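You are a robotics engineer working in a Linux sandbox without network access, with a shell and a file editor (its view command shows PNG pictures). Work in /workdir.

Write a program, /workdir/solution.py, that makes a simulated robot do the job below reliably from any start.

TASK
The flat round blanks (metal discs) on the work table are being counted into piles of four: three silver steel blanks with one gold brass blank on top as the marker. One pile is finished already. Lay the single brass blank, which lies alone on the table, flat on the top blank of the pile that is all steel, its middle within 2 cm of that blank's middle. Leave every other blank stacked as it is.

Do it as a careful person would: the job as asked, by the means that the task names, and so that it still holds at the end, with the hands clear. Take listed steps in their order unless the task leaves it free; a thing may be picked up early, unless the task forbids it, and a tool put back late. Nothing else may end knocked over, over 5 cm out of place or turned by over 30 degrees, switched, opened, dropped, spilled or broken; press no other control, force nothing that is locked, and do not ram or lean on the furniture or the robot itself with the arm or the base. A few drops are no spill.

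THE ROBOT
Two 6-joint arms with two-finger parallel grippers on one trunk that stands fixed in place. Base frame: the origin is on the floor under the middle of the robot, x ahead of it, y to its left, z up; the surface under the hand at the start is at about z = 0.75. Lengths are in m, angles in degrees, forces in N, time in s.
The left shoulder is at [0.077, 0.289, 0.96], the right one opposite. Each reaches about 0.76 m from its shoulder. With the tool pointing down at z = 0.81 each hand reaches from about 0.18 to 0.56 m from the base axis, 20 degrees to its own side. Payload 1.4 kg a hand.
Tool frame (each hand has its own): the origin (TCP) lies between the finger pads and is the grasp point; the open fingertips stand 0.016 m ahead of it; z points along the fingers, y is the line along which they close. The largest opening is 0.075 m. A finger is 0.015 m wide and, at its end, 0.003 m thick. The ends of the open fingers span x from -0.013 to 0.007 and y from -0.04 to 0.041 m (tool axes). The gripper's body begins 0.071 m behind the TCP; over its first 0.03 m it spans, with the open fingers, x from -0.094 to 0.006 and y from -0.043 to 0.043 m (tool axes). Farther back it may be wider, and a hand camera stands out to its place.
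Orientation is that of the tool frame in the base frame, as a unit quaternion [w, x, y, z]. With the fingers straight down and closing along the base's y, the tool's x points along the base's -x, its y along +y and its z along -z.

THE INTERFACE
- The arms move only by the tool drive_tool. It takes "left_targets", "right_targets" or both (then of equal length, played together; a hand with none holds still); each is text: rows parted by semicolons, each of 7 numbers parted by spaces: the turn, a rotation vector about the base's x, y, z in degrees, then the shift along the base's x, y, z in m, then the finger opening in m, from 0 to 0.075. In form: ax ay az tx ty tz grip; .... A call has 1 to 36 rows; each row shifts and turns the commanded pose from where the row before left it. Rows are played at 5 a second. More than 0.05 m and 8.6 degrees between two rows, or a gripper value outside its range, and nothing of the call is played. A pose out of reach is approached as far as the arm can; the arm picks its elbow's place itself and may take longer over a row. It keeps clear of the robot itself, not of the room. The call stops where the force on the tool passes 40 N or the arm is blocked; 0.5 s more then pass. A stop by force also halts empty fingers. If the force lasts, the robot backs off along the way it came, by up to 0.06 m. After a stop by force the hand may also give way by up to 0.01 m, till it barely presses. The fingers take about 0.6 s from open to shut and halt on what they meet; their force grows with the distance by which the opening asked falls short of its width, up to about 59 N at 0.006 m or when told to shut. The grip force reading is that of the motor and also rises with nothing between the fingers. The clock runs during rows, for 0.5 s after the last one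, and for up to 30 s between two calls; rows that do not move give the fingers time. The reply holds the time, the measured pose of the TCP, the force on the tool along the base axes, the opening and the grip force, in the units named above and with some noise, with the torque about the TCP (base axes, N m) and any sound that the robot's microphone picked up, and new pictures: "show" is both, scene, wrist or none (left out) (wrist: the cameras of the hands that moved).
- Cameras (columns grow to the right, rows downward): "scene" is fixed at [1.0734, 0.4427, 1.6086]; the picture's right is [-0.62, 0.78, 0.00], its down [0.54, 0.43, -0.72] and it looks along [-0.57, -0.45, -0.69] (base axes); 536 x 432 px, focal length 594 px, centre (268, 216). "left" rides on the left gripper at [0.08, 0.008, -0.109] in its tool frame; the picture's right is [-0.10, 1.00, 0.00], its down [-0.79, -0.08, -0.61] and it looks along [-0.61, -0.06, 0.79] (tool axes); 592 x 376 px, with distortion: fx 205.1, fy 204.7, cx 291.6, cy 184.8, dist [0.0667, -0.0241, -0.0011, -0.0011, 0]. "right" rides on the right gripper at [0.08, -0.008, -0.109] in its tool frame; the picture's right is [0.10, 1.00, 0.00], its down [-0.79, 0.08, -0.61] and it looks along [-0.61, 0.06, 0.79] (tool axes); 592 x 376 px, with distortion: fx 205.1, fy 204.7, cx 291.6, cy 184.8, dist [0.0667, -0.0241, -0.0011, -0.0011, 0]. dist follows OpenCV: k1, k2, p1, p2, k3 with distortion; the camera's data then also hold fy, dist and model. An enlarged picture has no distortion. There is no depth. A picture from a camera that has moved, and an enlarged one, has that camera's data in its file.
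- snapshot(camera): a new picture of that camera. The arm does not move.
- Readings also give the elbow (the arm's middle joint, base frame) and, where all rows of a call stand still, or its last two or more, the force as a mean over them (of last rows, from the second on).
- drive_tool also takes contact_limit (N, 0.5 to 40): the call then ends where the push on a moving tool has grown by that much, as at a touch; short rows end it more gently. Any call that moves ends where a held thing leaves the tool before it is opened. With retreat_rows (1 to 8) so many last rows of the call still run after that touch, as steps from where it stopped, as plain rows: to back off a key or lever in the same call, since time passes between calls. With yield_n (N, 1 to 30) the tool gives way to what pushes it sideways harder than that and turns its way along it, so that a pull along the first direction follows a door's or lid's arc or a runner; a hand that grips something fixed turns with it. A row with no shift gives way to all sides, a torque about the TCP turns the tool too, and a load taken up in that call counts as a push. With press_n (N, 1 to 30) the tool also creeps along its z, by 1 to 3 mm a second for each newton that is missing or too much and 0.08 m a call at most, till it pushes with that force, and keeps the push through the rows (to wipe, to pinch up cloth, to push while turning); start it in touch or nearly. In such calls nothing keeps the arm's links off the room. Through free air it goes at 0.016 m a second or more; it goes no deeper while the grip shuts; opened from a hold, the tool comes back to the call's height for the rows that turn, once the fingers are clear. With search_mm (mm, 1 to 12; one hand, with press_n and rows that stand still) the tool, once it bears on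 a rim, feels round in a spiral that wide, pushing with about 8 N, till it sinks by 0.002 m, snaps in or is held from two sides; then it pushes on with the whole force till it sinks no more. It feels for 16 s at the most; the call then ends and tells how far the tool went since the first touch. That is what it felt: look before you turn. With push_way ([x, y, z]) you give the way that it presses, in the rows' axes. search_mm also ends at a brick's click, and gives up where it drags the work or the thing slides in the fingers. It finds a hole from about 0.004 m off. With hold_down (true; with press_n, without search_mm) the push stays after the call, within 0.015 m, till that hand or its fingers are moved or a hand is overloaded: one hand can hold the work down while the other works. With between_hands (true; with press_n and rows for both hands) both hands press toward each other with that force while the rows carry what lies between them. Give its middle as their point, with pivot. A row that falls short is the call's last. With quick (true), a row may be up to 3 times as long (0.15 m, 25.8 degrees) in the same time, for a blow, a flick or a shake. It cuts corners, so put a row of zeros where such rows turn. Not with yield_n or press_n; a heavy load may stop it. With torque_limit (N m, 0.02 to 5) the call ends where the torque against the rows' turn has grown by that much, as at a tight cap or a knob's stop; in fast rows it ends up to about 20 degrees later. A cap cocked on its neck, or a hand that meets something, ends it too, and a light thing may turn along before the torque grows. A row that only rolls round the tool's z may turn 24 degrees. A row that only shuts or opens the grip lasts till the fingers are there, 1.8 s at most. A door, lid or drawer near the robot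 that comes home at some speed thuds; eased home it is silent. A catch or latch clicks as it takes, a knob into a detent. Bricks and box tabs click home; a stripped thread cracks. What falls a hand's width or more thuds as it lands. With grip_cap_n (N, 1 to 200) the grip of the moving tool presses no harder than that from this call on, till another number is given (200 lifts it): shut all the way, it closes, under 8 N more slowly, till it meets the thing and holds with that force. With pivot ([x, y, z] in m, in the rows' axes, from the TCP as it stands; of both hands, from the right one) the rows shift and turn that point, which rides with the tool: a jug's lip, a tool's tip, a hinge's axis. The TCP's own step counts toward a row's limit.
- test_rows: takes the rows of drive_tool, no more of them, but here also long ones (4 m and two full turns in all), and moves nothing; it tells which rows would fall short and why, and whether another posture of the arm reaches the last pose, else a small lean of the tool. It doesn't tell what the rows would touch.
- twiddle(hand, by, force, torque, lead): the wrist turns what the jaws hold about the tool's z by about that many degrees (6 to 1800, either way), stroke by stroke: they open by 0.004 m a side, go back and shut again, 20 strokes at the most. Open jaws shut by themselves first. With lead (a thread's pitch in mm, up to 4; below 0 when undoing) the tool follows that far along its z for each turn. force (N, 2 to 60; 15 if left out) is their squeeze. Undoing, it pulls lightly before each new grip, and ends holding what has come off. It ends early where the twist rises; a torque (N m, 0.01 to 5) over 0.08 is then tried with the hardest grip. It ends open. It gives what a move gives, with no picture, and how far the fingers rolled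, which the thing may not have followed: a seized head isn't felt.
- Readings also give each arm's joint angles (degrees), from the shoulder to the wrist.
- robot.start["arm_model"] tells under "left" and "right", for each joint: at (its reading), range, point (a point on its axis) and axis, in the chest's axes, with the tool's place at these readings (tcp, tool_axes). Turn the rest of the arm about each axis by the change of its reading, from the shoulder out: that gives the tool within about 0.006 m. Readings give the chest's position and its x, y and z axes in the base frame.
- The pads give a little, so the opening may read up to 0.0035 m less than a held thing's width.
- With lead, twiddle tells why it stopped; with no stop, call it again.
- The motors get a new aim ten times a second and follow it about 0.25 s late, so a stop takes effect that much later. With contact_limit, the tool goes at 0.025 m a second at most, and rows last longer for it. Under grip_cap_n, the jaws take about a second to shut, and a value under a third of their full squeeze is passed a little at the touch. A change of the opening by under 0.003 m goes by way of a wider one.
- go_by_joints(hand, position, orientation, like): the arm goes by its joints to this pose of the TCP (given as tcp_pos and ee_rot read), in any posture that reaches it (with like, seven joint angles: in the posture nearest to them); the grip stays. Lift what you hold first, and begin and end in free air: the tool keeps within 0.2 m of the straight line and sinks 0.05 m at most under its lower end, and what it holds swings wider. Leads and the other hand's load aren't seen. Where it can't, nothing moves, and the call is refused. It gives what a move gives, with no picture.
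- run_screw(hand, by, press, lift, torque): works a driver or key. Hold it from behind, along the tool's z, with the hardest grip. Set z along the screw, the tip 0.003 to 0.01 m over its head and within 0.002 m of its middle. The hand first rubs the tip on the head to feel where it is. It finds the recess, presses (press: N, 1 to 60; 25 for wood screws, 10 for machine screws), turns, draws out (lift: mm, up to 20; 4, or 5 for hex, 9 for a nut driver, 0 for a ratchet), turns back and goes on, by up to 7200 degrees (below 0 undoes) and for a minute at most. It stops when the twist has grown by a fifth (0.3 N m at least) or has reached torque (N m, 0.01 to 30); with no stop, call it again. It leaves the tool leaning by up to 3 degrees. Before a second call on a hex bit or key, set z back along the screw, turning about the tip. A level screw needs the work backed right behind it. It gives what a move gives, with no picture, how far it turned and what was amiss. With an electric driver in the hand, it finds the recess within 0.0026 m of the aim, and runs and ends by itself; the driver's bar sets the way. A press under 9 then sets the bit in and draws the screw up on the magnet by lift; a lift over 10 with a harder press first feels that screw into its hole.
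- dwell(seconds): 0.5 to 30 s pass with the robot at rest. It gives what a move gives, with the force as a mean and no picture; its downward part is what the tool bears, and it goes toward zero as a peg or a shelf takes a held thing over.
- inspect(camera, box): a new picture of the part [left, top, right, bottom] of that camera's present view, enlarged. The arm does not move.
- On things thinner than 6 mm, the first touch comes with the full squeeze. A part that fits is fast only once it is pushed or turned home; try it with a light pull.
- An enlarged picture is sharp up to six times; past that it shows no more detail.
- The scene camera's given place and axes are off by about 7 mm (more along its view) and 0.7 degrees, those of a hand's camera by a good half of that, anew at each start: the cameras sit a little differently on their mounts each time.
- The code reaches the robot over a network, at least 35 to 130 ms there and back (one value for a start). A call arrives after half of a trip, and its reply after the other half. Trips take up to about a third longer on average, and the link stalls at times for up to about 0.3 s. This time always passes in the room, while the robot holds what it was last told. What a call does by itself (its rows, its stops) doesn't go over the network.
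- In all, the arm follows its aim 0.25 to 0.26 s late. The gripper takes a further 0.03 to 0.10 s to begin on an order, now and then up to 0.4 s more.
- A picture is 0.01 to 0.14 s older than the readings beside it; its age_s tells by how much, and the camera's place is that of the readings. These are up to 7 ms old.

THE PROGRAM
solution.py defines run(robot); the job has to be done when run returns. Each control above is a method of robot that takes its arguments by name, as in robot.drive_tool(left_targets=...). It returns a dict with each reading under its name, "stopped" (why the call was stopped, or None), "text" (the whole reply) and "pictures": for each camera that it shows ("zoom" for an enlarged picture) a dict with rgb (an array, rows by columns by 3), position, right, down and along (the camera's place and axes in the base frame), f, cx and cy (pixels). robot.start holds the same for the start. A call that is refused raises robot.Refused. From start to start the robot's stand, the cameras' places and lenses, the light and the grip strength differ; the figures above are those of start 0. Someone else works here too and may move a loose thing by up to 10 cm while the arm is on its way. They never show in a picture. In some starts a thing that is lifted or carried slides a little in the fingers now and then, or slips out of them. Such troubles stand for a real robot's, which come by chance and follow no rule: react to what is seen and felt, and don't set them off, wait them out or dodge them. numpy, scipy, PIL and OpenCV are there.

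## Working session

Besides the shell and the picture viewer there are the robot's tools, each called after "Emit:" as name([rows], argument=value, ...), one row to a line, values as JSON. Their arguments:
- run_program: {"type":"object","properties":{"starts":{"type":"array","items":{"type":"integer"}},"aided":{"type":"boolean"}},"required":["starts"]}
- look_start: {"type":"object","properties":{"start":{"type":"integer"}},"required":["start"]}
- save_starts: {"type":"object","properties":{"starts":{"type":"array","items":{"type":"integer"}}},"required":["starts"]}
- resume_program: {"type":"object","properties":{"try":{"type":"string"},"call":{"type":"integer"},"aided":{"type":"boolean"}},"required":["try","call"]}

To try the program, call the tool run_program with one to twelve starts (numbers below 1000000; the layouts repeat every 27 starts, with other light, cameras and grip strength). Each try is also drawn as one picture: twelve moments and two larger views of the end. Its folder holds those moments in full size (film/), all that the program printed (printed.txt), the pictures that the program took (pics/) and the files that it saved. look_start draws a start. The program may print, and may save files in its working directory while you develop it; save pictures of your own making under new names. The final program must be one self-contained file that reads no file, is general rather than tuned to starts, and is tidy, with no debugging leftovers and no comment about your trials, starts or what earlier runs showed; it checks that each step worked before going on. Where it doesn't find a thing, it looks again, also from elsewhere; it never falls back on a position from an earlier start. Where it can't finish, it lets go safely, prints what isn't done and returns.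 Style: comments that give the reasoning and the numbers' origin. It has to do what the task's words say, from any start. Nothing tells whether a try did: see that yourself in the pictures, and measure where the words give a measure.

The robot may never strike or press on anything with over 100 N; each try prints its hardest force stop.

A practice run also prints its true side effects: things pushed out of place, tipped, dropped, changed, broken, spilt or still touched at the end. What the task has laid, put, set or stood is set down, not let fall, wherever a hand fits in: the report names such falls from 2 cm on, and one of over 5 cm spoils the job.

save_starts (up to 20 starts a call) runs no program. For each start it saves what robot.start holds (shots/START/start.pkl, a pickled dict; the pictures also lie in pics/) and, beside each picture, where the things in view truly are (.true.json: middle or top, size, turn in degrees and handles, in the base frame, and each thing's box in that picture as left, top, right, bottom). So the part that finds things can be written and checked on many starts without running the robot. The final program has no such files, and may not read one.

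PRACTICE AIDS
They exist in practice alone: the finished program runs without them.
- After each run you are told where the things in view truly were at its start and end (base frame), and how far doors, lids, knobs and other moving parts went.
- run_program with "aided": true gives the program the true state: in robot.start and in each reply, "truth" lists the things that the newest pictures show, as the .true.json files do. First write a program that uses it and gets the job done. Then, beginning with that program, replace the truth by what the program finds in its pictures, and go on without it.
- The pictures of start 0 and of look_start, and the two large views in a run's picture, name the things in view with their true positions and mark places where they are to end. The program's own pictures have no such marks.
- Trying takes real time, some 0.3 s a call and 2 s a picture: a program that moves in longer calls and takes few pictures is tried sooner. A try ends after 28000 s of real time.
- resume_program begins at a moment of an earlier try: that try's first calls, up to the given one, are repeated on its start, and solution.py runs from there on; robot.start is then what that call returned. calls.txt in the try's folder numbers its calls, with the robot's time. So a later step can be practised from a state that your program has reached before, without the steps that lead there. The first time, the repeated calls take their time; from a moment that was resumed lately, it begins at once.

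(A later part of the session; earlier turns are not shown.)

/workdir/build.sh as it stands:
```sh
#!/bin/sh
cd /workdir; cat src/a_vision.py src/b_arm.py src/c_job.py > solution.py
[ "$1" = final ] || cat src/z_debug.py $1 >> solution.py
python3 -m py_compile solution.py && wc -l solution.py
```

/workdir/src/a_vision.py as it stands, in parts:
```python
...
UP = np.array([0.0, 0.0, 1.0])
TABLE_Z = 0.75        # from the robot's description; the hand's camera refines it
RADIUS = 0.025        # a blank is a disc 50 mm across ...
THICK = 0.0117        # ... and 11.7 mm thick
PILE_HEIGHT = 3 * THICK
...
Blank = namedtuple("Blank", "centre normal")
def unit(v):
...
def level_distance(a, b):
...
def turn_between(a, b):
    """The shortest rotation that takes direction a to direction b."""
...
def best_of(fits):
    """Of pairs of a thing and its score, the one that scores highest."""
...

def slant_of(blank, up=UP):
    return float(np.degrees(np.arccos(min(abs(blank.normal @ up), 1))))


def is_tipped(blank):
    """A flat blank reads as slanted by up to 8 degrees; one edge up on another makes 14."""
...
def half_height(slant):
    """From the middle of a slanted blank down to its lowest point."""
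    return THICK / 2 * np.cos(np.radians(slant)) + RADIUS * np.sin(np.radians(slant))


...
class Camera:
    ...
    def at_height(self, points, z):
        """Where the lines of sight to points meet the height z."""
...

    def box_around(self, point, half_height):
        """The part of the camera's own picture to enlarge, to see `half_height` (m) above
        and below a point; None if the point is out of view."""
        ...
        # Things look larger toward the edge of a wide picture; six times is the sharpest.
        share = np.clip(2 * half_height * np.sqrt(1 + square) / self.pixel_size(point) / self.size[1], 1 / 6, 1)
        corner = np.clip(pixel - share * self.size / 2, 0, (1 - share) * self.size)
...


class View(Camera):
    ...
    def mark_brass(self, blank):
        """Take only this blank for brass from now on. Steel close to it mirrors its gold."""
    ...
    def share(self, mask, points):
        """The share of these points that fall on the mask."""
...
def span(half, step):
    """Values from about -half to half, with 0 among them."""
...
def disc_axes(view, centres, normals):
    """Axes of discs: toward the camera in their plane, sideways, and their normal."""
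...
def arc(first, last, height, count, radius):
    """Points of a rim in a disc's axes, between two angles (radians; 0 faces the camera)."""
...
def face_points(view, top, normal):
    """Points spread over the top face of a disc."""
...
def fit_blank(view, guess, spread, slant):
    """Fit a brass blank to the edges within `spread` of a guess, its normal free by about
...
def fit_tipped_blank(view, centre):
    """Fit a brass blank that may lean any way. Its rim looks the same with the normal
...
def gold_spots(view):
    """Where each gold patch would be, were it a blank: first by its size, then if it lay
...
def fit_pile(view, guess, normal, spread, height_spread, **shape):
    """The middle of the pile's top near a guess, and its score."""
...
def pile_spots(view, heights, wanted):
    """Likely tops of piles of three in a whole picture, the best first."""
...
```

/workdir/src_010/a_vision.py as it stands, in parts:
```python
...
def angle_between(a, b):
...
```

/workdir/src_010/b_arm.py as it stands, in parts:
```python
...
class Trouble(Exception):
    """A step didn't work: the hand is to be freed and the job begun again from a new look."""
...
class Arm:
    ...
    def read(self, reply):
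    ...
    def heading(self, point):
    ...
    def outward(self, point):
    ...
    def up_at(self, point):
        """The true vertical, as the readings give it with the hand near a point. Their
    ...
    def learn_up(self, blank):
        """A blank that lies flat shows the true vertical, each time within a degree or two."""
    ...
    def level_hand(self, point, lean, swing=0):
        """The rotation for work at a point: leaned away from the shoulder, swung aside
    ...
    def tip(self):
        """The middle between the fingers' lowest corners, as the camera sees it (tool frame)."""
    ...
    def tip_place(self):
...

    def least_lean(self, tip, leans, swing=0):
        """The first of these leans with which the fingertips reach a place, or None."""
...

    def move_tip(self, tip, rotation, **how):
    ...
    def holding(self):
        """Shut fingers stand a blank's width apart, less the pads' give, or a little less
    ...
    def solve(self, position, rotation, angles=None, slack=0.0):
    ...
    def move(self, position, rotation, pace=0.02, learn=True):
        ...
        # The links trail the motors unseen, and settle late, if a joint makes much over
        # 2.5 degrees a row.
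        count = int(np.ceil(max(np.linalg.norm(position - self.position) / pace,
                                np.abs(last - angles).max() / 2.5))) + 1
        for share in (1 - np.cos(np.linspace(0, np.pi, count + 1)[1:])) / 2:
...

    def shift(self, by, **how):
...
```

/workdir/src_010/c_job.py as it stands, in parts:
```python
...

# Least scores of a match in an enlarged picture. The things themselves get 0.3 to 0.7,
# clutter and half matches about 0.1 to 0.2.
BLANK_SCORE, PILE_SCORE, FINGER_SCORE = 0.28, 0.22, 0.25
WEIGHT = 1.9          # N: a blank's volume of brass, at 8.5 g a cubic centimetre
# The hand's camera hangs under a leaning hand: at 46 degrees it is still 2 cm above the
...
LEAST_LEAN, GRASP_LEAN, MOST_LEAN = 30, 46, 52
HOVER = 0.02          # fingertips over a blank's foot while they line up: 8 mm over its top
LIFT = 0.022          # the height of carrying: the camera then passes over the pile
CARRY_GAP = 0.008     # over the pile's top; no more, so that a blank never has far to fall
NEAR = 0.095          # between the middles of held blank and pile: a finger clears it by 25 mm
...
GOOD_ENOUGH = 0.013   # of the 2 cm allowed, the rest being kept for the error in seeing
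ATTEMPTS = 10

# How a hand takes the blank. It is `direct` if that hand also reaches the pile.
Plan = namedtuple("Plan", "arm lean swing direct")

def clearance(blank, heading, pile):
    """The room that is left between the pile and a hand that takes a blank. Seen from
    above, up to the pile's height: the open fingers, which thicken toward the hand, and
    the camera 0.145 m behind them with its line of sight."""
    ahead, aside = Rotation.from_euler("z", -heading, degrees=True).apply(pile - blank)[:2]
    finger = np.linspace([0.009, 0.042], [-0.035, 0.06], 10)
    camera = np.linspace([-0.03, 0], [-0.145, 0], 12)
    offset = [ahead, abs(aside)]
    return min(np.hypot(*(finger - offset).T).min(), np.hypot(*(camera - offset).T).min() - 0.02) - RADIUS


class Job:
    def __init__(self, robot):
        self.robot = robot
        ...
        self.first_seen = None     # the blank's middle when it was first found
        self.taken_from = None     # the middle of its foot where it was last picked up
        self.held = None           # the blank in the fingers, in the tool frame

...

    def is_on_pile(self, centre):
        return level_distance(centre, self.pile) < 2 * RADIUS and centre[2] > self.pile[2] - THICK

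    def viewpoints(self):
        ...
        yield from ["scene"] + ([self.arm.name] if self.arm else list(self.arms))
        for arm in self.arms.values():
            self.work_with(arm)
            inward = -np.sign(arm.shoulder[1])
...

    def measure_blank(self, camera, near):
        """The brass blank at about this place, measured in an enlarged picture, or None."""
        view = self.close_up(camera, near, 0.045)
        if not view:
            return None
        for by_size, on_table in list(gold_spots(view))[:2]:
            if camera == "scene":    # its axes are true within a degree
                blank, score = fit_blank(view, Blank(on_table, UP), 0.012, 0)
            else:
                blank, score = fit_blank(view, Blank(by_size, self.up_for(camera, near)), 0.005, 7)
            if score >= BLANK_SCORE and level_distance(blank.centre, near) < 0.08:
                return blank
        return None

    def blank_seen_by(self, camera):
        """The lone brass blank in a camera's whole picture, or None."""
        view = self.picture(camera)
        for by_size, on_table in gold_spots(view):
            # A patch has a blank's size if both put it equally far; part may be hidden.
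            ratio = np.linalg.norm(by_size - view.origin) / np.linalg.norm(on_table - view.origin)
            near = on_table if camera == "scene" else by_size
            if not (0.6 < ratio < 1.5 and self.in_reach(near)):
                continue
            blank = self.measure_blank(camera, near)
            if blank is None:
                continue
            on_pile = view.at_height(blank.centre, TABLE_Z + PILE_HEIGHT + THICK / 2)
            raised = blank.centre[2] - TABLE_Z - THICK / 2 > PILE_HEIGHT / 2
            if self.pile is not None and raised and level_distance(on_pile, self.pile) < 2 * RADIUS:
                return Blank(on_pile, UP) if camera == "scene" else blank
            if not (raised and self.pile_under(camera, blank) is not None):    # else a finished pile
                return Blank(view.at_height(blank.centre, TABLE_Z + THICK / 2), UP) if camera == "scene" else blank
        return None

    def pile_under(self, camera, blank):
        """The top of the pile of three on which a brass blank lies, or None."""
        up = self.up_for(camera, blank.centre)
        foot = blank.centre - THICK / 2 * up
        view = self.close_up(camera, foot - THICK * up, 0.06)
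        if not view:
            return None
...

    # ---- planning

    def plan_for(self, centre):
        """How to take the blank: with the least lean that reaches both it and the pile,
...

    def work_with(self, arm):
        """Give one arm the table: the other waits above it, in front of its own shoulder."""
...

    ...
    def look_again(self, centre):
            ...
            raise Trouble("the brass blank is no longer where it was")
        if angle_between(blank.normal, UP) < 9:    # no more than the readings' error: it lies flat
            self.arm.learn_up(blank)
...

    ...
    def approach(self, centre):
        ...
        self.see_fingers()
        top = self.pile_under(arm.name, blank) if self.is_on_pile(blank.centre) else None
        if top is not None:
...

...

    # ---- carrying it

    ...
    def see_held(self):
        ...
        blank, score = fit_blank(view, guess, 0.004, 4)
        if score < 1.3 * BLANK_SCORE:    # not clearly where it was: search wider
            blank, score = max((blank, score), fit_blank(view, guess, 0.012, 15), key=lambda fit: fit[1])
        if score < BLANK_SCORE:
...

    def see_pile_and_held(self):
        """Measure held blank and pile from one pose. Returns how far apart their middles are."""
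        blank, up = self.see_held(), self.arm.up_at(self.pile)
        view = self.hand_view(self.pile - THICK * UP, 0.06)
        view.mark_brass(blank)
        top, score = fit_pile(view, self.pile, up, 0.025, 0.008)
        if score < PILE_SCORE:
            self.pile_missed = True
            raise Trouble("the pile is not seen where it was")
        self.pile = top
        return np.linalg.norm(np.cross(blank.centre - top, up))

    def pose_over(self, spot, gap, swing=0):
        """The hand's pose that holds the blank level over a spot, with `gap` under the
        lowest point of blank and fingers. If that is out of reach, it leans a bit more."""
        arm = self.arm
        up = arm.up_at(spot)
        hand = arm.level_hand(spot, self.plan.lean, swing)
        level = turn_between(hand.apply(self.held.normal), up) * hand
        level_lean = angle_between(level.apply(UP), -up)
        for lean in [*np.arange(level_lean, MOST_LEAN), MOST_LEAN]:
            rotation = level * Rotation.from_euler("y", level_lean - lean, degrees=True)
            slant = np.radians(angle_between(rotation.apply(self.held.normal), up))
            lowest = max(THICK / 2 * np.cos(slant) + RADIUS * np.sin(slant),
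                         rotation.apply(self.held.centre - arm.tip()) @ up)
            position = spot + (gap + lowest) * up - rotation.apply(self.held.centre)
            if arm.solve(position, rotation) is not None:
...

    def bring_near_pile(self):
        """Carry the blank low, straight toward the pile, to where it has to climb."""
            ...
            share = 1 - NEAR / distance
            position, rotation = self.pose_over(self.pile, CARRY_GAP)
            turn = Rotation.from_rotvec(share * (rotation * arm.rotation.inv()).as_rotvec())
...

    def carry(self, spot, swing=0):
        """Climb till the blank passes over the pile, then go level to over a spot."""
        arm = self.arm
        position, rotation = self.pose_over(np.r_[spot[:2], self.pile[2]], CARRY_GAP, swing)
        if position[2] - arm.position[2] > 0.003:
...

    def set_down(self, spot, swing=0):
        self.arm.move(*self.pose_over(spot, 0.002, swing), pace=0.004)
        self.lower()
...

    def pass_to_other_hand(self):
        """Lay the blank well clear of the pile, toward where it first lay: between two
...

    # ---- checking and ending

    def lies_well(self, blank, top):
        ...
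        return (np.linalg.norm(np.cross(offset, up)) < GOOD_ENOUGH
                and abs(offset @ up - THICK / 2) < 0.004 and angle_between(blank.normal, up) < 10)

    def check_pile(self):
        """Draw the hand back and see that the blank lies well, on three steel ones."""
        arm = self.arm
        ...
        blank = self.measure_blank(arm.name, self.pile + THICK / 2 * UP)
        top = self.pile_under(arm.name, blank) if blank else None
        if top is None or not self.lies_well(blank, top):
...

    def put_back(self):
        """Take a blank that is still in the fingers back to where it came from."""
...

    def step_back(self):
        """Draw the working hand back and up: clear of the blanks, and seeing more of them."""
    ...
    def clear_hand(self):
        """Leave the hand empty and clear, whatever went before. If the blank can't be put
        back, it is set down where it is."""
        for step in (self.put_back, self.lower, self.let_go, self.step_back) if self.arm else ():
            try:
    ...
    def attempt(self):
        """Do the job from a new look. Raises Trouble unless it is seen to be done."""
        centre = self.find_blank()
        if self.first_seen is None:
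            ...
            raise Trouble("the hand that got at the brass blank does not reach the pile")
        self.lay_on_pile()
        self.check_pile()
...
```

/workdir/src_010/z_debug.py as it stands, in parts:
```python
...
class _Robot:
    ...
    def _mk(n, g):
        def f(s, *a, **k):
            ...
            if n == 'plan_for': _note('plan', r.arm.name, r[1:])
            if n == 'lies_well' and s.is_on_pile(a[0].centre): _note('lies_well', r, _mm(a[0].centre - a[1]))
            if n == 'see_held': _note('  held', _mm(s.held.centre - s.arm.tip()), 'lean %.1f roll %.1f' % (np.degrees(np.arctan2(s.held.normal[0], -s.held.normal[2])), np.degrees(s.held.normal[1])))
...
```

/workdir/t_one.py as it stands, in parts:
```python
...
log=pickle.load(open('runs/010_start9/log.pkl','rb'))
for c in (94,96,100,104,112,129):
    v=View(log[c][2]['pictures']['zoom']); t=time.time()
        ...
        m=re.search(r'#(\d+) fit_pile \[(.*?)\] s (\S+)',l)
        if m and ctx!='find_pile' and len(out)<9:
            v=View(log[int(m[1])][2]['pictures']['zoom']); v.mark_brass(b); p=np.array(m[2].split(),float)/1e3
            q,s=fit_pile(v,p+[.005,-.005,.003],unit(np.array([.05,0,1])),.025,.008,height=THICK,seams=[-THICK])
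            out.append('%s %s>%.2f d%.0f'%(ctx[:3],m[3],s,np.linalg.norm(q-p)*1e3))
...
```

```bash
cd /workdir && sed -i 's/for c in (94,96,100,104,112,129):/for c in ():/; s/p+\[.005,-.005,.003\]/p+[.005,-.005,.002]/; s/.025,.008,height/.02,.005,height/; s/d%.0f.%(ctx\[:3\],m\[3\],s,np.linalg.norm(q-p)\*1e3)/d%.0f z%.0f'"'"'%(ctx[:3],m[3],s,level_distance(q,p)*1e3,(q-p)[2]*1e3)/' t_one.py && sed -i "s/if m and ctx!='find_pile' and len(out)<9:/if m and ctx in ('bring_near_pile','carry') and len(out)<6:/" t_one.py && python3 t_one.py;  python3 show.py m0.png 3 500 $(grep -A8 '^bring' runs/010_start17/notes.txt | grep fit_pile | head -1 | sed 's/.*#\([0-9]*\).*/010_start17:\1/') $(grep -A8 '^carry' runs/010_start11/notes.txt | grep fit_pile | head -1 | sed 's/.*#\([0-9]*\).*/010_start11:\1/') $(grep -A8 '^carry' runs/010_start19/notes.txt | grep fit_pile | head -1 | sed 's/.*#\([0-9]*\).*/010_start19:\1/')
```

```text
010_start11 bri 0.55>0.29 d1 z-2 | car 0.50>0.31 d3 z-3
010_start12 bri 0.05>0.14 d18 z1 | bri 0.05>0.14 d9 z1 | bri 0.05>0.15 d6 z-3 | bri 0.02>0.12 d17 z-0 | bri 0.01>0.15 d9 z2 | bri 0.56>0.41 d0 z-1
010_start15 bri 0.54>0.32 d1 z-3 | car 0.49>0.35 d1 z-3
010_start16 bri 0.54>0.37 d1 z-3 | car 0.48>0.35 d2 z-3 | car 0.36>0.28 d1 z-2
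010_start17 bri 0.56>0.32 d4 z-2 | bri 0.55>0.31 d5 z-3 | bri 0.56>0.33 d5 z-3 | bri 0.53>0.31 d4 z-2 | car 0.46>0.40 d3 z-3
010_start18 bri 0.56>0.28 d1 z-2 | car 0.37>0.29 d2 z-2 | car 0.47>0.37 d2 z-3
010_start19 bri 0.62>0.59 d0 z0 | car 0.45>0.41 d0 z0 | car 0.43>0.39 d1 z-0
010_start9 bri 0.62>0.65 d0 z-0 | bri 0.60>0.55 d0 z0 | bri 0.59>0.59 d1 z-0
```

View /workdir/m0.png

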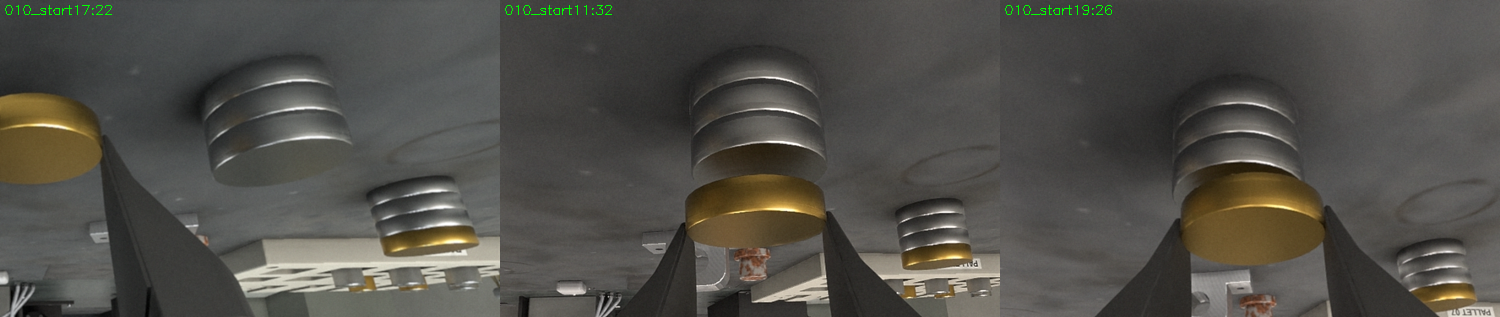

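```bash
cd /workdir && python3 - <<'E'
def rep(s,a,b):
    assert s.count(a)==1,(s.count(a),a)
    return s.replace(a,b)
def between(s,a,b,new):
    i=s.index(a); j=s.index(b,i)
    return s[:i]+new+s[j:]

s=open('src/a_vision.py').read()
s=rep(s,'''def slant_of(blank, up=UP):
    return float(np.degrees(np.arccos(min(abs(blank.normal @ up), 1))))
''','''def slant_of(blank, up=UP):
    return float(np.degrees(np.arccos(min(abs(blank.normal @ up), 1))))
''')
s=rep(s,'''    return THICK / 2 * np.cos(np.radians(slant)) + RADIUS * np.sin(np.radians(slant))
''','''    return THICK / 2 * abs(np.cos(np.radians(slant))) + RADIUS * abs(np.sin(np.radians(slant)))


def rest_height(blank):
    """How high a blank's middle is above what it rests on."""
    return half_height(slant_of(blank) if is_tipped(blank) else 0)
''')
s=s.replace('def box_around(self, point, half_height):','def box_around(self, point, extent):').replace('to see `half_height` (m) above','to see `extent` (m) above').replace('2 * half_height * np.sqrt','2 * extent * np.sqrt')
open('src/a_vision.py','w').write(s)

s=open('src/b_arm.py').read()
s=rep(s,'def least_lean(','def first_lean(')
s=rep(s,'''        # 2.5 degrees a row.''','''        # 3 degrees a row.''')
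s=rep(s,'.max() / 2.5)))','.max() / 3)))')
open('src/b_arm.py','w').write(s)

s=open('src/c_job.py').read()
s=s.replace('half_height)','extent)').replace('least_lean','first_lean')
s=between(s,'# Least scores of a match','WEIGHT = ','''# Least scores of a match in an enlarged picture. The things themselves get 0.3 to 0.7,
# clutter and half matches about 0.1 to 0.2. A blank in full view scores clearly.
BLANK_SCORE, CLEAR_SCORE, PILE_SCORE, FINGER_SCORE = 0.28, 0.4, 0.26, 0.25
''')
s=rep(s,"HOVER = 0.02          # fingertips over a blank's foot while they line up: 8 mm over its top","HOVER = 0.008         # fingertips over a blank's top while they line up")
s=rep(s,"CARRY_GAP = 0.008","CARRY_GAP = 0.007")
s=rep(s,"ATTEMPTS = 10","ATTEMPTS = 12")
s=rep(s,"# How a hand takes the blank. It is `direct` if that hand also reaches the pile.","# How a hand takes the blank. It is `direct` if, held so, the blank can be laid on the pile.")
s=between(s,'def clearance(','class Job','''def clearance(blank, heading, pile):
    """The room that is left between the pile and a hand that takes a blank. Seen from
    above, up to the pile's height: the fingers, from shut to open and thickening toward
    the hand, and the camera 0.145 m behind them with its line of sight."""
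    ahead, aside = Rotation.from_euler("z", -heading, degrees=True).apply(pile - blank)[:2]
    finger = np.vstack([np.linspace([0.009, 0.027], [0.009, 0.042], 4),
                        np.linspace([0.009, 0.042], [-0.035, 0.06], 10)])
    camera = np.linspace([-0.03, 0], [-0.145, 0], 12)
    offset = [ahead, abs(aside)]
    return min(np.hypot(*(finger - offset).T).min(), np.hypot(*(camera - offset).T).min() - 0.02) - RADIUS


''')
s=rep(s,"        self.taken_from = None     # the middle of its foot where it was last picked up\n","")
s=between(s,'    def is_on_pile(','        for arm in self.arms.values():\n            self.work_with','''    def is_on_pile(self, blank):
        return (level_distance(blank.centre, self.pile) < 2 * RADIUS
                and blank.centre[2] > self.pile[2] - THICK and not is_tipped(blank))

    def viewpoints(self):
        """The cameras to search with, one after the other. When those at hand have shown
        nothing, each hand in turn looks over the table from above, which also takes it
        out of the scene camera's way."""
        yield from [self.arm.name, "scene"] if self.arm else ["scene", *self.arms]
''')
s=between(s,'    def measure_blank(','    # ---- planning','''    def measure_blank(self, camera, near):
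        """The brass blank at about this place, measured in an enlarged picture, or None."""
        view = self.close_up(camera, near, 0.045)
        if not view:
            return None
        for by_size, on_table in list(gold_spots(view))[:2]:
            if camera == "scene":    # its axes are true within a degree
                guess, spread, slant = Blank(on_table, UP), 0.012, 0
            else:
                guess, spread, slant = Blank(by_size, self.up_for(camera, near)), 0.005, 7
            if level_distance(guess.centre, near) > 0.1:
                continue
            blank, score = fit_blank(view, guess, spread, slant)
            if score < CLEAR_SCORE:    # after a fall it may lean on the pile
                tipped, tipped_score = fit_tipped_blank(view, guess.centre)
                if tipped_score >= CLEAR_SCORE:
                    return tipped
            if score >= BLANK_SCORE:
                return blank
        return None

    def blank_seen_by(self, camera):
        """The lone brass blank in a camera's whole picture, or None."""
        view = self.picture(camera)
        for by_size, on_table in gold_spots(view):
            # A patch has a blank's size if both put it equally far; part may be hidden.
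            ratio = np.linalg.norm(by_size - view.origin) / np.linalg.norm(on_table - view.origin)
            near = on_table if camera == "scene" else by_size
            blank = 0.5 < ratio < 1.5 and self.in_reach(near) and self.measure_blank(camera, near)
            if not blank:
                continue
            height = TABLE_Z + rest_height(blank)
            if blank.centre[2] - height > PILE_HEIGHT / 2 and not is_tipped(blank):
                raised = view.at_height(blank.centre, height + PILE_HEIGHT)
                if self.pile is not None and level_distance(raised, self.pile) < 2 * RADIUS:
                    height += PILE_HEIGHT
                elif self.pile_under(camera, blank) is not None:
                    continue    # the marker of a finished pile
            # From as far as the scene camera, height tells the distance better than size.
            return Blank(view.at_height(blank.centre, height), blank.normal) if camera == "scene" else blank
        return None

    def find_blank(self):
        for camera in self.viewpoints():
            blank = self.blank_seen_by(camera)
            if blank:
                return blank
        raise Trouble("the lone brass blank is not to be seen within reach")

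    def pile_past(self, blank, camera, near, spread, height_spread):
        """The top of a pile at about this place, seen past a brass blank, or None."""
        view = self.close_up(camera, near - THICK * UP, 0.06)
        if not view:
            return None
        view.mark_brass(blank)
        up = self.up_for(camera, near)
        top, score = fit_pile(view, near, up, spread, height_spread)
        if score < PILE_SCORE:    # its top blank may lie askew: go by that one alone
            top, score = fit_pile(view, near, up, spread, min(height_spread, THICK / 2),
                                  height=THICK, seams=[-THICK])
        return top if score >= PILE_SCORE else None

    def pile_under(self, camera, blank):
        """The top of the pile on which a brass blank lies, or None."""
        return self.pile_past(blank, camera, blank.centre - THICK / 2 * blank.normal, RADIUS, 0.0025)

    def measure_pile(self, camera, near):
        """The top of an all-steel pile at about this place, and its score."""
        view = self.close_up(camera, near - THICK * UP, 0.055)
        if not view:
            return None, 0
        up = self.up_for(camera, near)
        top, score = fit_pile(view, near, up, 0.02, 0.02)
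        # Gold on its top or on the flank of its top blank would make it another thing.
        flank = top + arc(-1, 1, -THICK / 2, 20, RADIUS) @ disc_axes(view, top, up)
        gold = max(view.share(view.gold, face_points(view, top, up)), view.share(view.gold, flank))
        return top, score * (gold < 0.3)

    def find_pile(self):
        top_z = TABLE_Z + PILE_HEIGHT
        for camera in self.viewpoints():
            if camera == "scene" and self.pile_missed:    # it would only mislead again
                continue
            view = self.picture(camera)
            # A hand's camera is tilted by some degrees, which misplaces the table's height.
            heights = top_z + (np.zeros(1) if camera == "scene" else span(0.02, 0.01))
            top, score = best_of(self.measure_pile(camera, spot) for spot in pile_spots(view, heights, self.in_reach))
            if score >= PILE_SCORE:
                return view.at_height(top, top_z) if camera == "scene" else np.r_[top[:2], top_z]
        raise Trouble("the all-steel pile is not to be seen within reach")

''')
s=between(s,'    def plan_for(','    def work_with','''    def fits_around(self, blank, arm, swing):
        """Whether a hand swung so clears the pile and shuts squarely, within 4 degrees, on
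        the blank's flank. Gripped askew, a tipped blank would only flip over."""
        closing = arm.level_hand(blank.centre, 0, swing).apply([0, 1, 0])
        if is_tipped(blank) and abs(closing @ blank.normal) > 0.07:
            return False
        return self.is_on_pile(blank) or clearance(blank.centre, arm.heading(blank.centre) + swing, self.pile) > 0.008

    def plan_for(self, blank):
        """How to take the blank: with the least lean that reaches both it and the pile,
        swung aside if need be. Only if neither hand can do that, with a hand that merely
        reaches the blank."""
        options = []
        for arm in self.arms.values():
            if is_tipped(blank):    # levelling it uses up the hand's lean
                needed, leans = None, range(GRASP_LEAN, LEAST_LEAN - 1, -4)
            else:
                # 6 mm in hand for the errors of seeing the pile from afar
                beyond = self.pile + 0.006 * arm.outward(self.pile) + CARRY_GAP * UP
                needed = arm.first_lean(beyond, range(LEAST_LEAN, MOST_LEAN + 1))
                # What is over GRASP_LEAN is added at the pile; it lowers the rim by under 3 mm.
                leans = range(min(needed or LEAST_LEAN, GRASP_LEAN), GRASP_LEAN + 1)
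            over = blank.centre + (rest_height(blank) + HOVER) * UP
            for swing in sorted(range(-80, 81, 5), key=abs):
                lean = self.fits_around(blank, arm, swing) and arm.first_lean(over, leans, swing)
                if lean:
                    # Much lean and swing are awkward, and changing hands takes time.
                    cost = max(lean, needed or 150) + abs(swing) / 5 + 10 * (arm is not self.arm)
                    options.append((Plan(arm, lean, swing, bool(needed)), -cost))
                    break
        if not options:
            raise Trouble("neither hand can get at the brass blank")
        return best_of(options)[0]

''')
s=rep(s,"if angle_between(blank.normal, UP) < 9:    # no more than the readings' error: it lies flat","if not is_tipped(blank):")
s=between(s,'        top = self.pile_under(arm.name, blank) if self.is_on_pile','    # ---- carrying it','''        top = self.pile_under(arm.name, blank) if self.is_on_pile(blank) else None
        if top is not None:
            self.pile = top
        elif blank.centre[2] - rest_height(blank) < TABLE_Z + 0.027:    # the readings' error at its worst
            self.see_pile_beside(blank)
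        else:
            raise Trouble("the brass blank lies neither on the table nor on the pile")
        return blank

    def see_pile_beside(self, blank):
        """Place the pile by a blank on the table. The blank is close, so the table's height
        is taken from it. The pile is farther, so the camera's tilt is taken out of its place."""
        self.pile[2] = blank.centre[2] - rest_height(blank) + PILE_HEIGHT
        to_read = turn_between(UP, self.arm.up_at(blank.centre))
        near = blank.centre + to_read.apply(self.pile - blank.centre)
        top = self.pile_past(blank, self.arm.name, near, 0.03, 0.008)
        if top is not None:
            self.pile[:2] = (blank.centre + to_read.inv().apply(top - blank.centre))[:2]
            self.pile_missed = False
        # If a new search has just found it there, or the blank leans on it, it is only hidden.
        elif not (self.pile_missed or is_tipped(blank)):
            self.miss_pile()

    def miss_pile(self):
        self.pile_missed = True
        raise Trouble("the pile is not seen where it was")

    def tip_goal(self, blank, beside):
        """Where the fingertips belong: over the blank or beside it. There they are 1 mm
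        over the table, on the pile 3 mm so as not to catch the steel, and at most 9 mm
        under the middle of a tipped blank, which keeps that middle on the pads."""
        gap = 0.003 if self.is_on_pile(blank) else 0.001
        height = max(gap - rest_height(blank), -0.009) if beside else rest_height(blank) + HOVER
        return blank.centre + height * self.arm.up_at(blank.centre)

    def line_up(self, blank):
        """Bring the open fingers straight down beside the blank, looking again after each
        move. Returns the blank, and False if it has been moved so far that the plan is void."""
        arm, plan = self.arm, self.plan
        arm.move_tip(np.r_[blank.centre[:2], SAFE_Z], arm.level_hand(blank.centre, plan.lean, plan.swing))
        beside = False
        for moves in range(12):
            arm.move_tip(self.tip_goal(blank, beside), arm.level_hand(blank.centre, plan.lean, plan.swing),
                         pace=0.008, learn=not beside)
            before, blank = blank, self.look_again(blank.centre)
            if level_distance(before.centre, blank.centre) > 0.015:
                return blank, False
            self.see_fingers()
            up, closing = arm.up_at(blank.centre), arm.rotation.apply([0, 1, 0])
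            miss = arm.tip_place() - self.tip_goal(blank, beside)
            along, across, above = np.abs([np.cross(closing, up), closing, up] @ miss)
            # The pads are 15 mm wide and have 12 mm to spare on each side. A roll of 0.04
            # puts one fingertip 2 mm higher on the blank than the other.
            ease = 1 + moves / 12
            good = along < 0.003 * ease and across < 0.004 * ease and abs(closing @ up) < 0.04 * ease
            if beside and good and above < 0.002 * ease:
                return blank, True
            beside = good or (beside and max(along, across) < 0.008)
        raise Trouble("the fingers did not come to rest beside the brass blank")

    def grasp(self, blank):
        arm = self.arm
        self.remember_held(blank)
        self.held.centre[1] = arm.tip()[1]    # shutting draws it to the middle
        arm.set_grip(0.0)
        if not arm.holding():
            raise Trouble("the fingers did not shut on the brass blank")
        arm.load = WEIGHT
        # Up, and a tipped blank also away from what it leans on.
        arm.shift((CARRY_GAP if self.is_on_pile(blank) else LIFT) * np.r_[blank.normal[:2], 1], pace=0.007)
        self.see_held()

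    def take_blank(self, blank):
        """Pick the blank up, following it if it is moved meanwhile. Returns False, with
        the hand empty, if it lies well on the pile already."""
        for _ in range(5):
            self.plan = self.plan_for(blank)
            blank = self.approach(blank.centre)
            if self.lies_well(blank, self.pile):
                return False
            self.plan = self.plan_for(blank)
            if self.plan.arm is self.arm:
                blank, ready = self.line_up(blank)
                if ready:
                    self.grasp(blank)
                    return True
        raise Trouble("the hand did not catch up with the brass blank")

''')
s=rep(s,'''        if score < 1.3 * BLANK_SCORE:    # not clearly where it was: search wider
            blank, score = max((blank, score), fit_blank(view, guess, 0.012, 15), key=lambda fit: fit[1])''','''        if score < CLEAR_SCORE:    # not clearly where it was: search wider
            blank, score = best_of([(blank, score), fit_blank(view, guess, 0.012, 25)])''')
s=between(s,'    def see_pile_and_held(','    def bring_near_pile','''    def see_pile_and_held(self):
        """Measure held blank and pile from one pose. Returns how far apart their middles are."""
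        blank = self.see_held()
        top = self.pile_past(blank, self.arm.name, self.pile, 0.025, 0.008)
        if top is None:
            self.miss_pile()
        self.pile, self.pile_missed = top, False
        return np.linalg.norm(np.cross(blank.centre - top, self.arm.up_at(top)))

    def pose_over(self, spot, gap):
        """The hand's pose that holds the blank level over a spot, with `gap` under the
        lowest point of blank and fingers. If that is out of reach, it leans a bit more."""
        arm, (x, _, z) = self.arm, self.held.normal
        up = arm.up_at(spot)
        # The pads keep the blank square to them, so only the lean matters. Either face
        # may be the top: take the one that asks for the nearer lean.
        level = (np.degrees(np.arctan2(-x, -z)) + 60) % 180 - 60
        for lean in [*np.arange(level, MOST_LEAN), MOST_LEAN]:
            rotation = arm.level_hand(spot, lean)
            lowest = max(half_height(lean - level), rotation.apply(self.held.centre - arm.tip()) @ up)
            position = spot + (gap + lowest) * up - rotation.apply(self.held.centre)
            if arm.solve(position, rotation) is not None:
                return position, rotation
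        raise Trouble("the %s hand can't hold the brass blank over its place" % arm.name)

''')
s=rep(s,"def carry(self, spot, swing=0):","def carry(self, spot):")
s=rep(s,"CARRY_GAP, swing)","CARRY_GAP)")
s=rep(s,"def set_down(self, spot, swing=0):","def set_down(self, spot):")
s=rep(s,"0.002, swing)","0.002)")
s=between(s,'    def pass_to_other_hand(','    # ---- checking','''    def lay_aside(self):
        """Lay a blank that is still in the fingers flat and well clear of the pile, toward
        where it first lay: between two things on a table there is table."""
        if self.arm.holding():
            spot = self.pile + 0.14 * unit((self.first_seen - self.pile) * [1, 1, 0]) - PILE_HEIGHT * UP
            self.carry(spot)
            self.set_down(spot)

''')
s=rep(s,"angle_between(blank.normal, up) < 10","slant_of(blank, up) < 10")
s=rep(s,"top = self.pile_under(arm.name, blank) if blank else None","top = self.pile_under(arm.name, blank) if blank and self.is_on_pile(blank) else None")
s=rep(s,"see that the blank lies well, on three steel ones.","see that the blank lies well on the pile.")
s=between(s,'    def put_back(','    def step_back','')
s=rep(s,'''If the blank can't be put
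        back, it is set down where it is."""
        for step in (self.put_back,''','''If the blank can't be laid
        aside, it is set down where it is."""
        for step in (self.lay_aside,''')
s=between(s,'        centre = self.find_blank()','        self.lay_on_pile()','''        blank = self.find_blank()
        if self.first_seen is None:
            self.first_seen = blank.centre
        if self.pile is None or (self.pile_missed and not (self.is_on_pile(blank) or is_tipped(blank))):
            self.pile = self.find_pile()
        if not self.take_blank(blank):
            return
        if not self.plan.direct:
            raise Trouble("held as it is, the brass blank does not reach the pile")
''')
open('src/c_job.py','w').write(s)

s=open('src/z_debug.py').read()
s=s.replace('pass_to_other_hand ','').replace('s.is_on_pile(a[0].centre)','s.is_on_pile(a[0])')
open('src/z_debug.py','w').write(s)
E
grep -n 'angle_between' src/*.py; ./build.sh; python3 -m pyflakes solution.py 2>/dev/null | head; cat runs/010_start9/calls.txt | sed -n 80,92p | cut -c1-150
```

```text
1172 solution.py
80 123.8 s inspect
81 126.5 s drive_tool
82 128.3 s drive_tool
83 128.4 s inspect
84 129.4 s inspect
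85 130.4 s inspect
86 132.5 s drive_tool
87 135.6 s drive_tool
88 137.4 s drive_tool
89 139.2 s drive_tool
90 141.8 s drive_tool
91 141.9 s snapshot
92 142.0 s inspect
```

```bash
cd /workdir && cat > h_resume.py <<'E'

_old = _pk.load(open('/workdir/runs/010_start9/log.pkl', 'rb'))
_CALL = 90
_init = Job.__init__
def _init2(s, robot):
    _init(s, robot)
    for n, a in s.arms.items():
        for m, k, r in _old[1:_CALL + 1]:
            if m != 'drive_tool': continue
            a.read(r)
            if n + '_targets' in k:
                for row in k[n + '_targets'].split(';'):
                    v = np.array(row.split(), float)
                    a.aim = a.aim[0] + v[3:6], Rotation.from_rotvec(v[:3], degrees=True) * a.aim[1]
                if r['stopped']: a.aim = a.position, a.rotation
    s.arm = s.arms['left']; s.pile = np.array([.6503, .0172, .7738]); s.first_seen = np.array([.516, -.092, .756])
    s.arm.learn_up(Blank(np.array([.574, -.033, .747]), unit(np.array([.056, .003, 1]))))
Job.__init__ = _init2
def run(robot):
    r = _Robot(robot); r.start = _old[0][2]
    try: _run(r)
    finally:
        open('notes.txt', 'w').write('\n'.join(_notes) + '\n'); _pk.dump(_log, open('log.pkl', 'wb'))
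E
./build.sh h_resume.py
```

```text
1195 solution.py
```

Emit:
resume_program(try="010_start9", call=90, aided=true)

```text
start 9: the program ran to its end; ended at 224 s after 50 calls; force stops 0; side effects: none; picture: runs/011_start9/film.png
truly, at the start (base frame, m): brass blank middle [0.516, -0.092, 0.756], turned -135.0 degrees; steel blank middle [0.651, 0.014, 0.779], turned -135.0 degrees; white measure button middle [0.414, -0.443, 0.776], slid to -0.0 (shut 0.0, open 0.004); gauge probe middle [0.506, -0.484, 0.975], slid to 0.0 (shut 0.0, open 0.11); steel blank middle [0.651, 0.014, 0.767], turned -135.0 degrees; steel blank middle [0.651, 0.014, 0.756], turned -135.0 degrees; green wheel button middle [0.332, -0.537, 0.814], slid to -0.0 (shut 0.0, open 0.004); second table drawer middle [0.561, -0.033, 0.63], slid to 0.0 (shut 0.0, open 0.34); third table drawer middle [0.21, -0.385, 0.63], slid to 0.0 (shut 0.0, open 0.34); red stop button middle [0.293, -0.576, 0.814], slid to -0.0 (shut 0.0, open 0.004)
truly, at the end (base frame, m): brass blank middle [0.56, -0.057, 0.756], turned -109.0 degrees; steel blank middle [0.659, 0.021, 0.779], turned -136.0 degrees; steel blank middle [0.651, 0.014, 0.756], turned -135.0 degrees; steel blank middle [0.651, 0.015, 0.767], turned -135.0 degrees; second table drawer middle [0.561, -0.033, 0.63], slid to 0.0 (shut 0.0, open 0.34); aluminium bearing housing middle [0.806, -0.127, 0.775], turned -117.0 degrees; steel blank middle [0.863, 0.057, 0.767], turned -135.0 degrees; steel blank middle [0.863, 0.057, 0.756], turned -135.0 degrees; rusty spigot middle [0.905, -0.127, 0.765], turned -135.0 degrees; white measure button middle [0.414, -0.443, 0.776], slid to -0.0 (shut 0.0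, open 0.004)
truly, parts that move: white measure button slides from 0 (shut) to 4 (open) mm: -0 at the start, -0 to -0 on the way, -0 at the end; gauge probe slides from 0 (shut) to 110 (open) mm: 0 at the start, 0 to 0 on the way, 0 at the end; green wheel button slides from 0 (shut) to 4 (open) mm: -0 at the start, -0 to -0 on the way, -0 at the end; second table drawer slides from 0 (shut) to 340 (open) mm: 0 at the start, 0 to 0 on the way, 0 at the end; third table drawer slides from 0 (shut) to 340 (open) mm: 0 at the start, 0 to 0 on the way, 0 at the end; red stop button slides from 0 (shut) to 4 (open) mm: -0 at the start, -0 to -0 on the way, -0 at the end; first table drawer slides from 0 (shut) to 340 (open) mm: 0 at the start, 0 to 0 on the way, 0 at the end
Trouble: held as it is, the brass blank does not reach the pile
While clearing the hand: a pose is out of the right arm's reach
While clearing the hand: a pose is out of the right arm's reach
While clearing the hand: a pose is out of the right arm's reach
Trouble: a pose is out of the right arm's reach
While clearing the hand: a pose is out of the right arm's reach
While clearing the hand: a pose is out of the right arm's reach
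Trouble: a pose is out of the right arm's reach
While clearing the hand: a pose is out of the right arm's reach
While clearing the hand: a pose is out of the right arm's reach
Trouble: a pose is out of the right arm's reach
While clearing the hand: a pose is out of the right arm's reach
While clearing the hand: a pose is out of the right arm's reach
Trouble: a pose is out of the right arm's reach
While clearing the hand: a pose is out of the right arm's reach
While clearing the hand: a pose is out of the right arm's reach
Trouble: a pose is out of the right arm's reach
While clearing the hand: a pose is out of the right arm's reach
While clearing the hand: a pose is out of the right arm's reach
Trouble: a pose is out of the right arm's reach
While clearing the hand: a pose is out of the right arm's reach
While clearing the hand: a pose is out of the right arm's reach
Trouble: a pose is out of the right arm's reach
While clearing the hand: a pose is out of the right arm's reach
While clearing the hand: a pose is out of the right arm's reach
Trouble: a pose is out of the right arm's reach
While clearing the hand: a pose is out of the right arm's reach
While clearing the hand: a pose is out of the right arm's reach
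Trouble: a pose is out of the right arm's reach
While clearing the hand: a pose is out of the right arm's reach
While clearing the hand: a pose is out of the right arm's reach
Trouble: a pose is out of the right arm's reach
While clearing the hand: a pose is out of the right arm's reach
While clearing the hand: a pose is out of the right arm's reach
Trouble: a pose is out of the right arm's reach
While clearing the hand: a pose is out of the right arm's reach
While clearing the hand: a pose is out of the right arm's reach
Not done: the brass blank is not known to lie on the steel pile; a pose is out of the right arm's reach
```

```bash
cd /workdir; cut -c1-190 runs/011_start9/notes.txt | head -64
```

```text
find_blank
   #2 fit_blank [609.1 -3.8 762.7] n [-25.9 -19.2] s 0.64 true [620. -8. 769.]
plan right (46, 5, False)
approach
  move l t 148.5 by [-288.2 239.5 121.9] err [-2.3 -0.5 2. ] 0.4deg elbow 103.6 w 0.075 bias [ 0.1  0.2  0.1 -0.5  0.2  0.1]
  move r t 154.5 by [ 301.7 271.3 -151.5] err [ 1.5 1.3 -3.8] 0.3deg elbow 82.2 w 0.075 bias [-0.  -0.6  0.6 -0.1  0.1  0. ]
   #5 fit_blank [632.7  9.5 776.2] n [-30.8 -23.4] s 0.59 true [620. -8. 769.]
   #6 fit_fingers [-12.7  1.1 10.2] s 0.65
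   #7 fit_pile [669.  36.4 793.2] s 0.20
   #7 fit_pile [670.3 37.6 794.1] s 0.38
plan right (46, 5, False)
line_up
  move r t 159.9 by [42.7 24.2 1.7] err [2.5 0.7 1.3] 0.2deg elbow 59.2 w 0.075 bias [ 0.  -1.   1.2 -0.4  0.2  0. ]
  move r t 161.7 by [ -2.5 -0.7 -27.6] err [ 0.3 -0.1 -0.3] 0.2deg elbow 62.7 w 0.075 bias [ 0.1 -0.9  1.  -0.   0.2  0.1]
   #10 fit_blank [631.6  6.1 776. ] n [-25.8 -21.3] s 0.50 true [620. -8. 769.]
  move r t 164.2 by [-1.5 -3.3 -1.8] err [-1.2 -2.3 -3.9] 0.6deg elbow 64.6 w 0.075 bias [ 0.1 -0.9  0.5  0.2  0.  -0.1]
   #12 fit_blank [634.1  3. 777. ] n [-28.5 -21.4] s 0.50 true [620. -8. 769.]
  move r t 167.3 by [ 3.7 -0.6 -31.5] err [0.1 1.7 2.3] 0.3deg elbow 64.6 w 0.075 bias [ 0.1 -0.9  0.5  0.2  0.  -0.1]
   #14 fit_blank [632.7  0.8 775.6] n [-28.4 -22.5] s 0.55 true [620. -8. 769.]
  move r t 169.5 by [-1.6 -4. -3.6] err [1. 0.6 0.8] 0.4deg elbow 65.4 w 0.075 bias [ 0.1 -0.9  0.5  0.2  0.  -0.1]
   #16 fit_blank [597.4 -26. 787.1] n [-9.9 -3.6] s 0.16 true [620. -8. 769.]
   #16 fit_blank [610.4 -10.9 785.2] n [ -9.7 -14.6] s 0.29 true [620. -8. 769.]
   #16 fit_blank [610.4 -10.7 785. ] n [ -9.4 -15.2] s 0.29 true [620. -8. 769.]
   #16 fit_blank [609.3 -11.5 777.7] n [-22.3 -17.3] s 0.14 true [620. -8. 769.]
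   #18 fit_blank [637.8  2.4 773.4] n [-33.9   5.7] s 0.31 true [620. -8. 769.]
   #18 fit_blank [633.1  0.6 776.9] n [-28.9 -22.4] s 0.55 true [620. -8. 769.]
   #18 fit_blank [633.  0.7 776.8] n [-28.5 -23. ] s 0.54 true [620. -8. 769.]
   #18 fit_blank [631.  -0.6 774.6] n [-35.5 -26.1] s 0.26 true [620. -8. 769.]
grasp
  move r t 189.2 by [-11.  -8.8 22. ] err [-0.2 1.3 -1.6] 0.4deg elbow 70.9 w 0.0487 bias [ 0.1 -1.2  1.  -0.2  0.2 -0. ]
   #21 fit_blank [622.1 -7.5 796.8] n [-27.3 -24. ] s 0.54 true [609. -17. 789.]
  held [-5.7 0.1 -6.5] lean -6.5 roll -5.0
clear_hand
carry
  move r t 192.1 by [ 0.  0. 20.5] err [ 1.3 0.1 -0.1] 0.0deg elbow 69.0 w 0.0487 bias [ 0.1 -1.2  1.2 -0.4  0.2  0. ]
  move r t 196.3 by [-57.1 -40.5  0.1] err [2.1 1.1 2. ] 0.2deg elbow 35.6 w 0.0487 bias [ 0.1 -1.2  1.2 -1.2  0.1 -0.1]
set_down
  move r t 199.6 by [ -1.6 -0.9 -42.3] err [7.9 3.8 5.3] 1.6deg elbow 33.5 w 0.0487 bias [ 0.1 -1.2  1.2 -1.2  0.2 -0.1]
  move r t 201.0 by [ 0. 0. -3.] err [-0.4 -0.2 -8.5] 0.5deg elbow 32.7 w 0.0487 bias [ 0.1 -1.2  1.2 -1.2  0.2 -0.1]
  move r t 202.4 by [ 0. 0. -3.] err [ 1.3 0.4 -3.7] 0.0deg elbow 31.6 w 0.0487 bias [ 0.1 -1.2  1.2 -1.2  0.2 -0.1]
  move r t 203.8 by [ 0. 0. -3.] err [1. 0.6 2.7] 0.1deg elbow 29.2 w 0.0487 bias [ 0.1 -1.2  1.2 -1.2  0.2 -0.1]
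  move r t 205.3 by [ 0.  0. 84.7] err [ 0.  0. -84.7] 0.0deg elbow 28.1 w 0.0747 bias [ 0.1 -1.2  1.2 -1.2  0.2 -0.1]
TROUBLE in set_down a pose is out of the right arm's reach
  move r t 205.3 by [ 0.  0. 84.7] err [ 0.  0. -84.7] 0.0deg elbow 28.1 w 0.0747 bias [ 0.1 -1.2  1.2 -1.2  0.2 -0.1]
  move r t 205.3 by [ 0.  0. 84.7] err [ 0.  0. -84.7] 0.0deg elbow 28.1 w 0.0747 bias [ 0.1 -1.2  1.2 -1.2  0.2 -0.1]
find_blank
   #30 fit_blank [573.7 -47.1 751.6] n [-0.  -5.2] s 0.55 true [560. -57. 756.]
plan right (46, 0, True)
approach
  move r t 205.3 by [ 0.  0. 84.7] err [ 0.  0. -84.7] 0.0deg elbow 28.1 w 0.0747 bias [ 0.1 -1.2  1.2 -1.2  0.2 -0.1]
TROUBLE in approach a pose is out of the right arm's reach
clear_hand
  move r t 205.3 by [ 0.  0. 84.7] err [ 0.  0. -84.7] 0.0deg elbow 28.1 w 0.0747 bias [ 0.1 -1.2  1.2 -1.2  0.2 -0.1]
  move r t 205.3 by [ 0.  0. 84.7] err [ 0.  0. -84.7] 0.0deg elbow 28.1 w 0.0747 bias [ 0.1 -1.2  1.2 -1.2  0.2 -0.1]
find_blank
   #32 fit_blank [573.6 -47.2 751.6] n [-0.2 -4.7] s 0.55 true [560. -57. 756.]
plan right (46, 0, True)
approach
  move r t 205.3 by [ 0.  0. 84.7] err [ 0.  0. -84.7] 0.0deg elbow 28.1 w 0.0747 bias [ 0.1 -1.2  1.2 -1.2  0.2 -0.1]
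TROUBLE in approach a pose is out of the right arm's reach
clear_hand
  move r t 205.3 by [ 0.  0. 84.7] err [ 0.  0. -84.7] 0.0deg elbow 28.1 w 0.0747 bias [ 0.1 -1.2  1.2 -1.2  0.2 -0.1]
  move r t 205.3 by [ 0.  0. 84.7] err [ 0.  0. -84.7] 0.0deg elbow 28.1 w 0.0747 bias [ 0.1 -1.2  1.2 -1.2  0.2 -0.1]
find_blank
```

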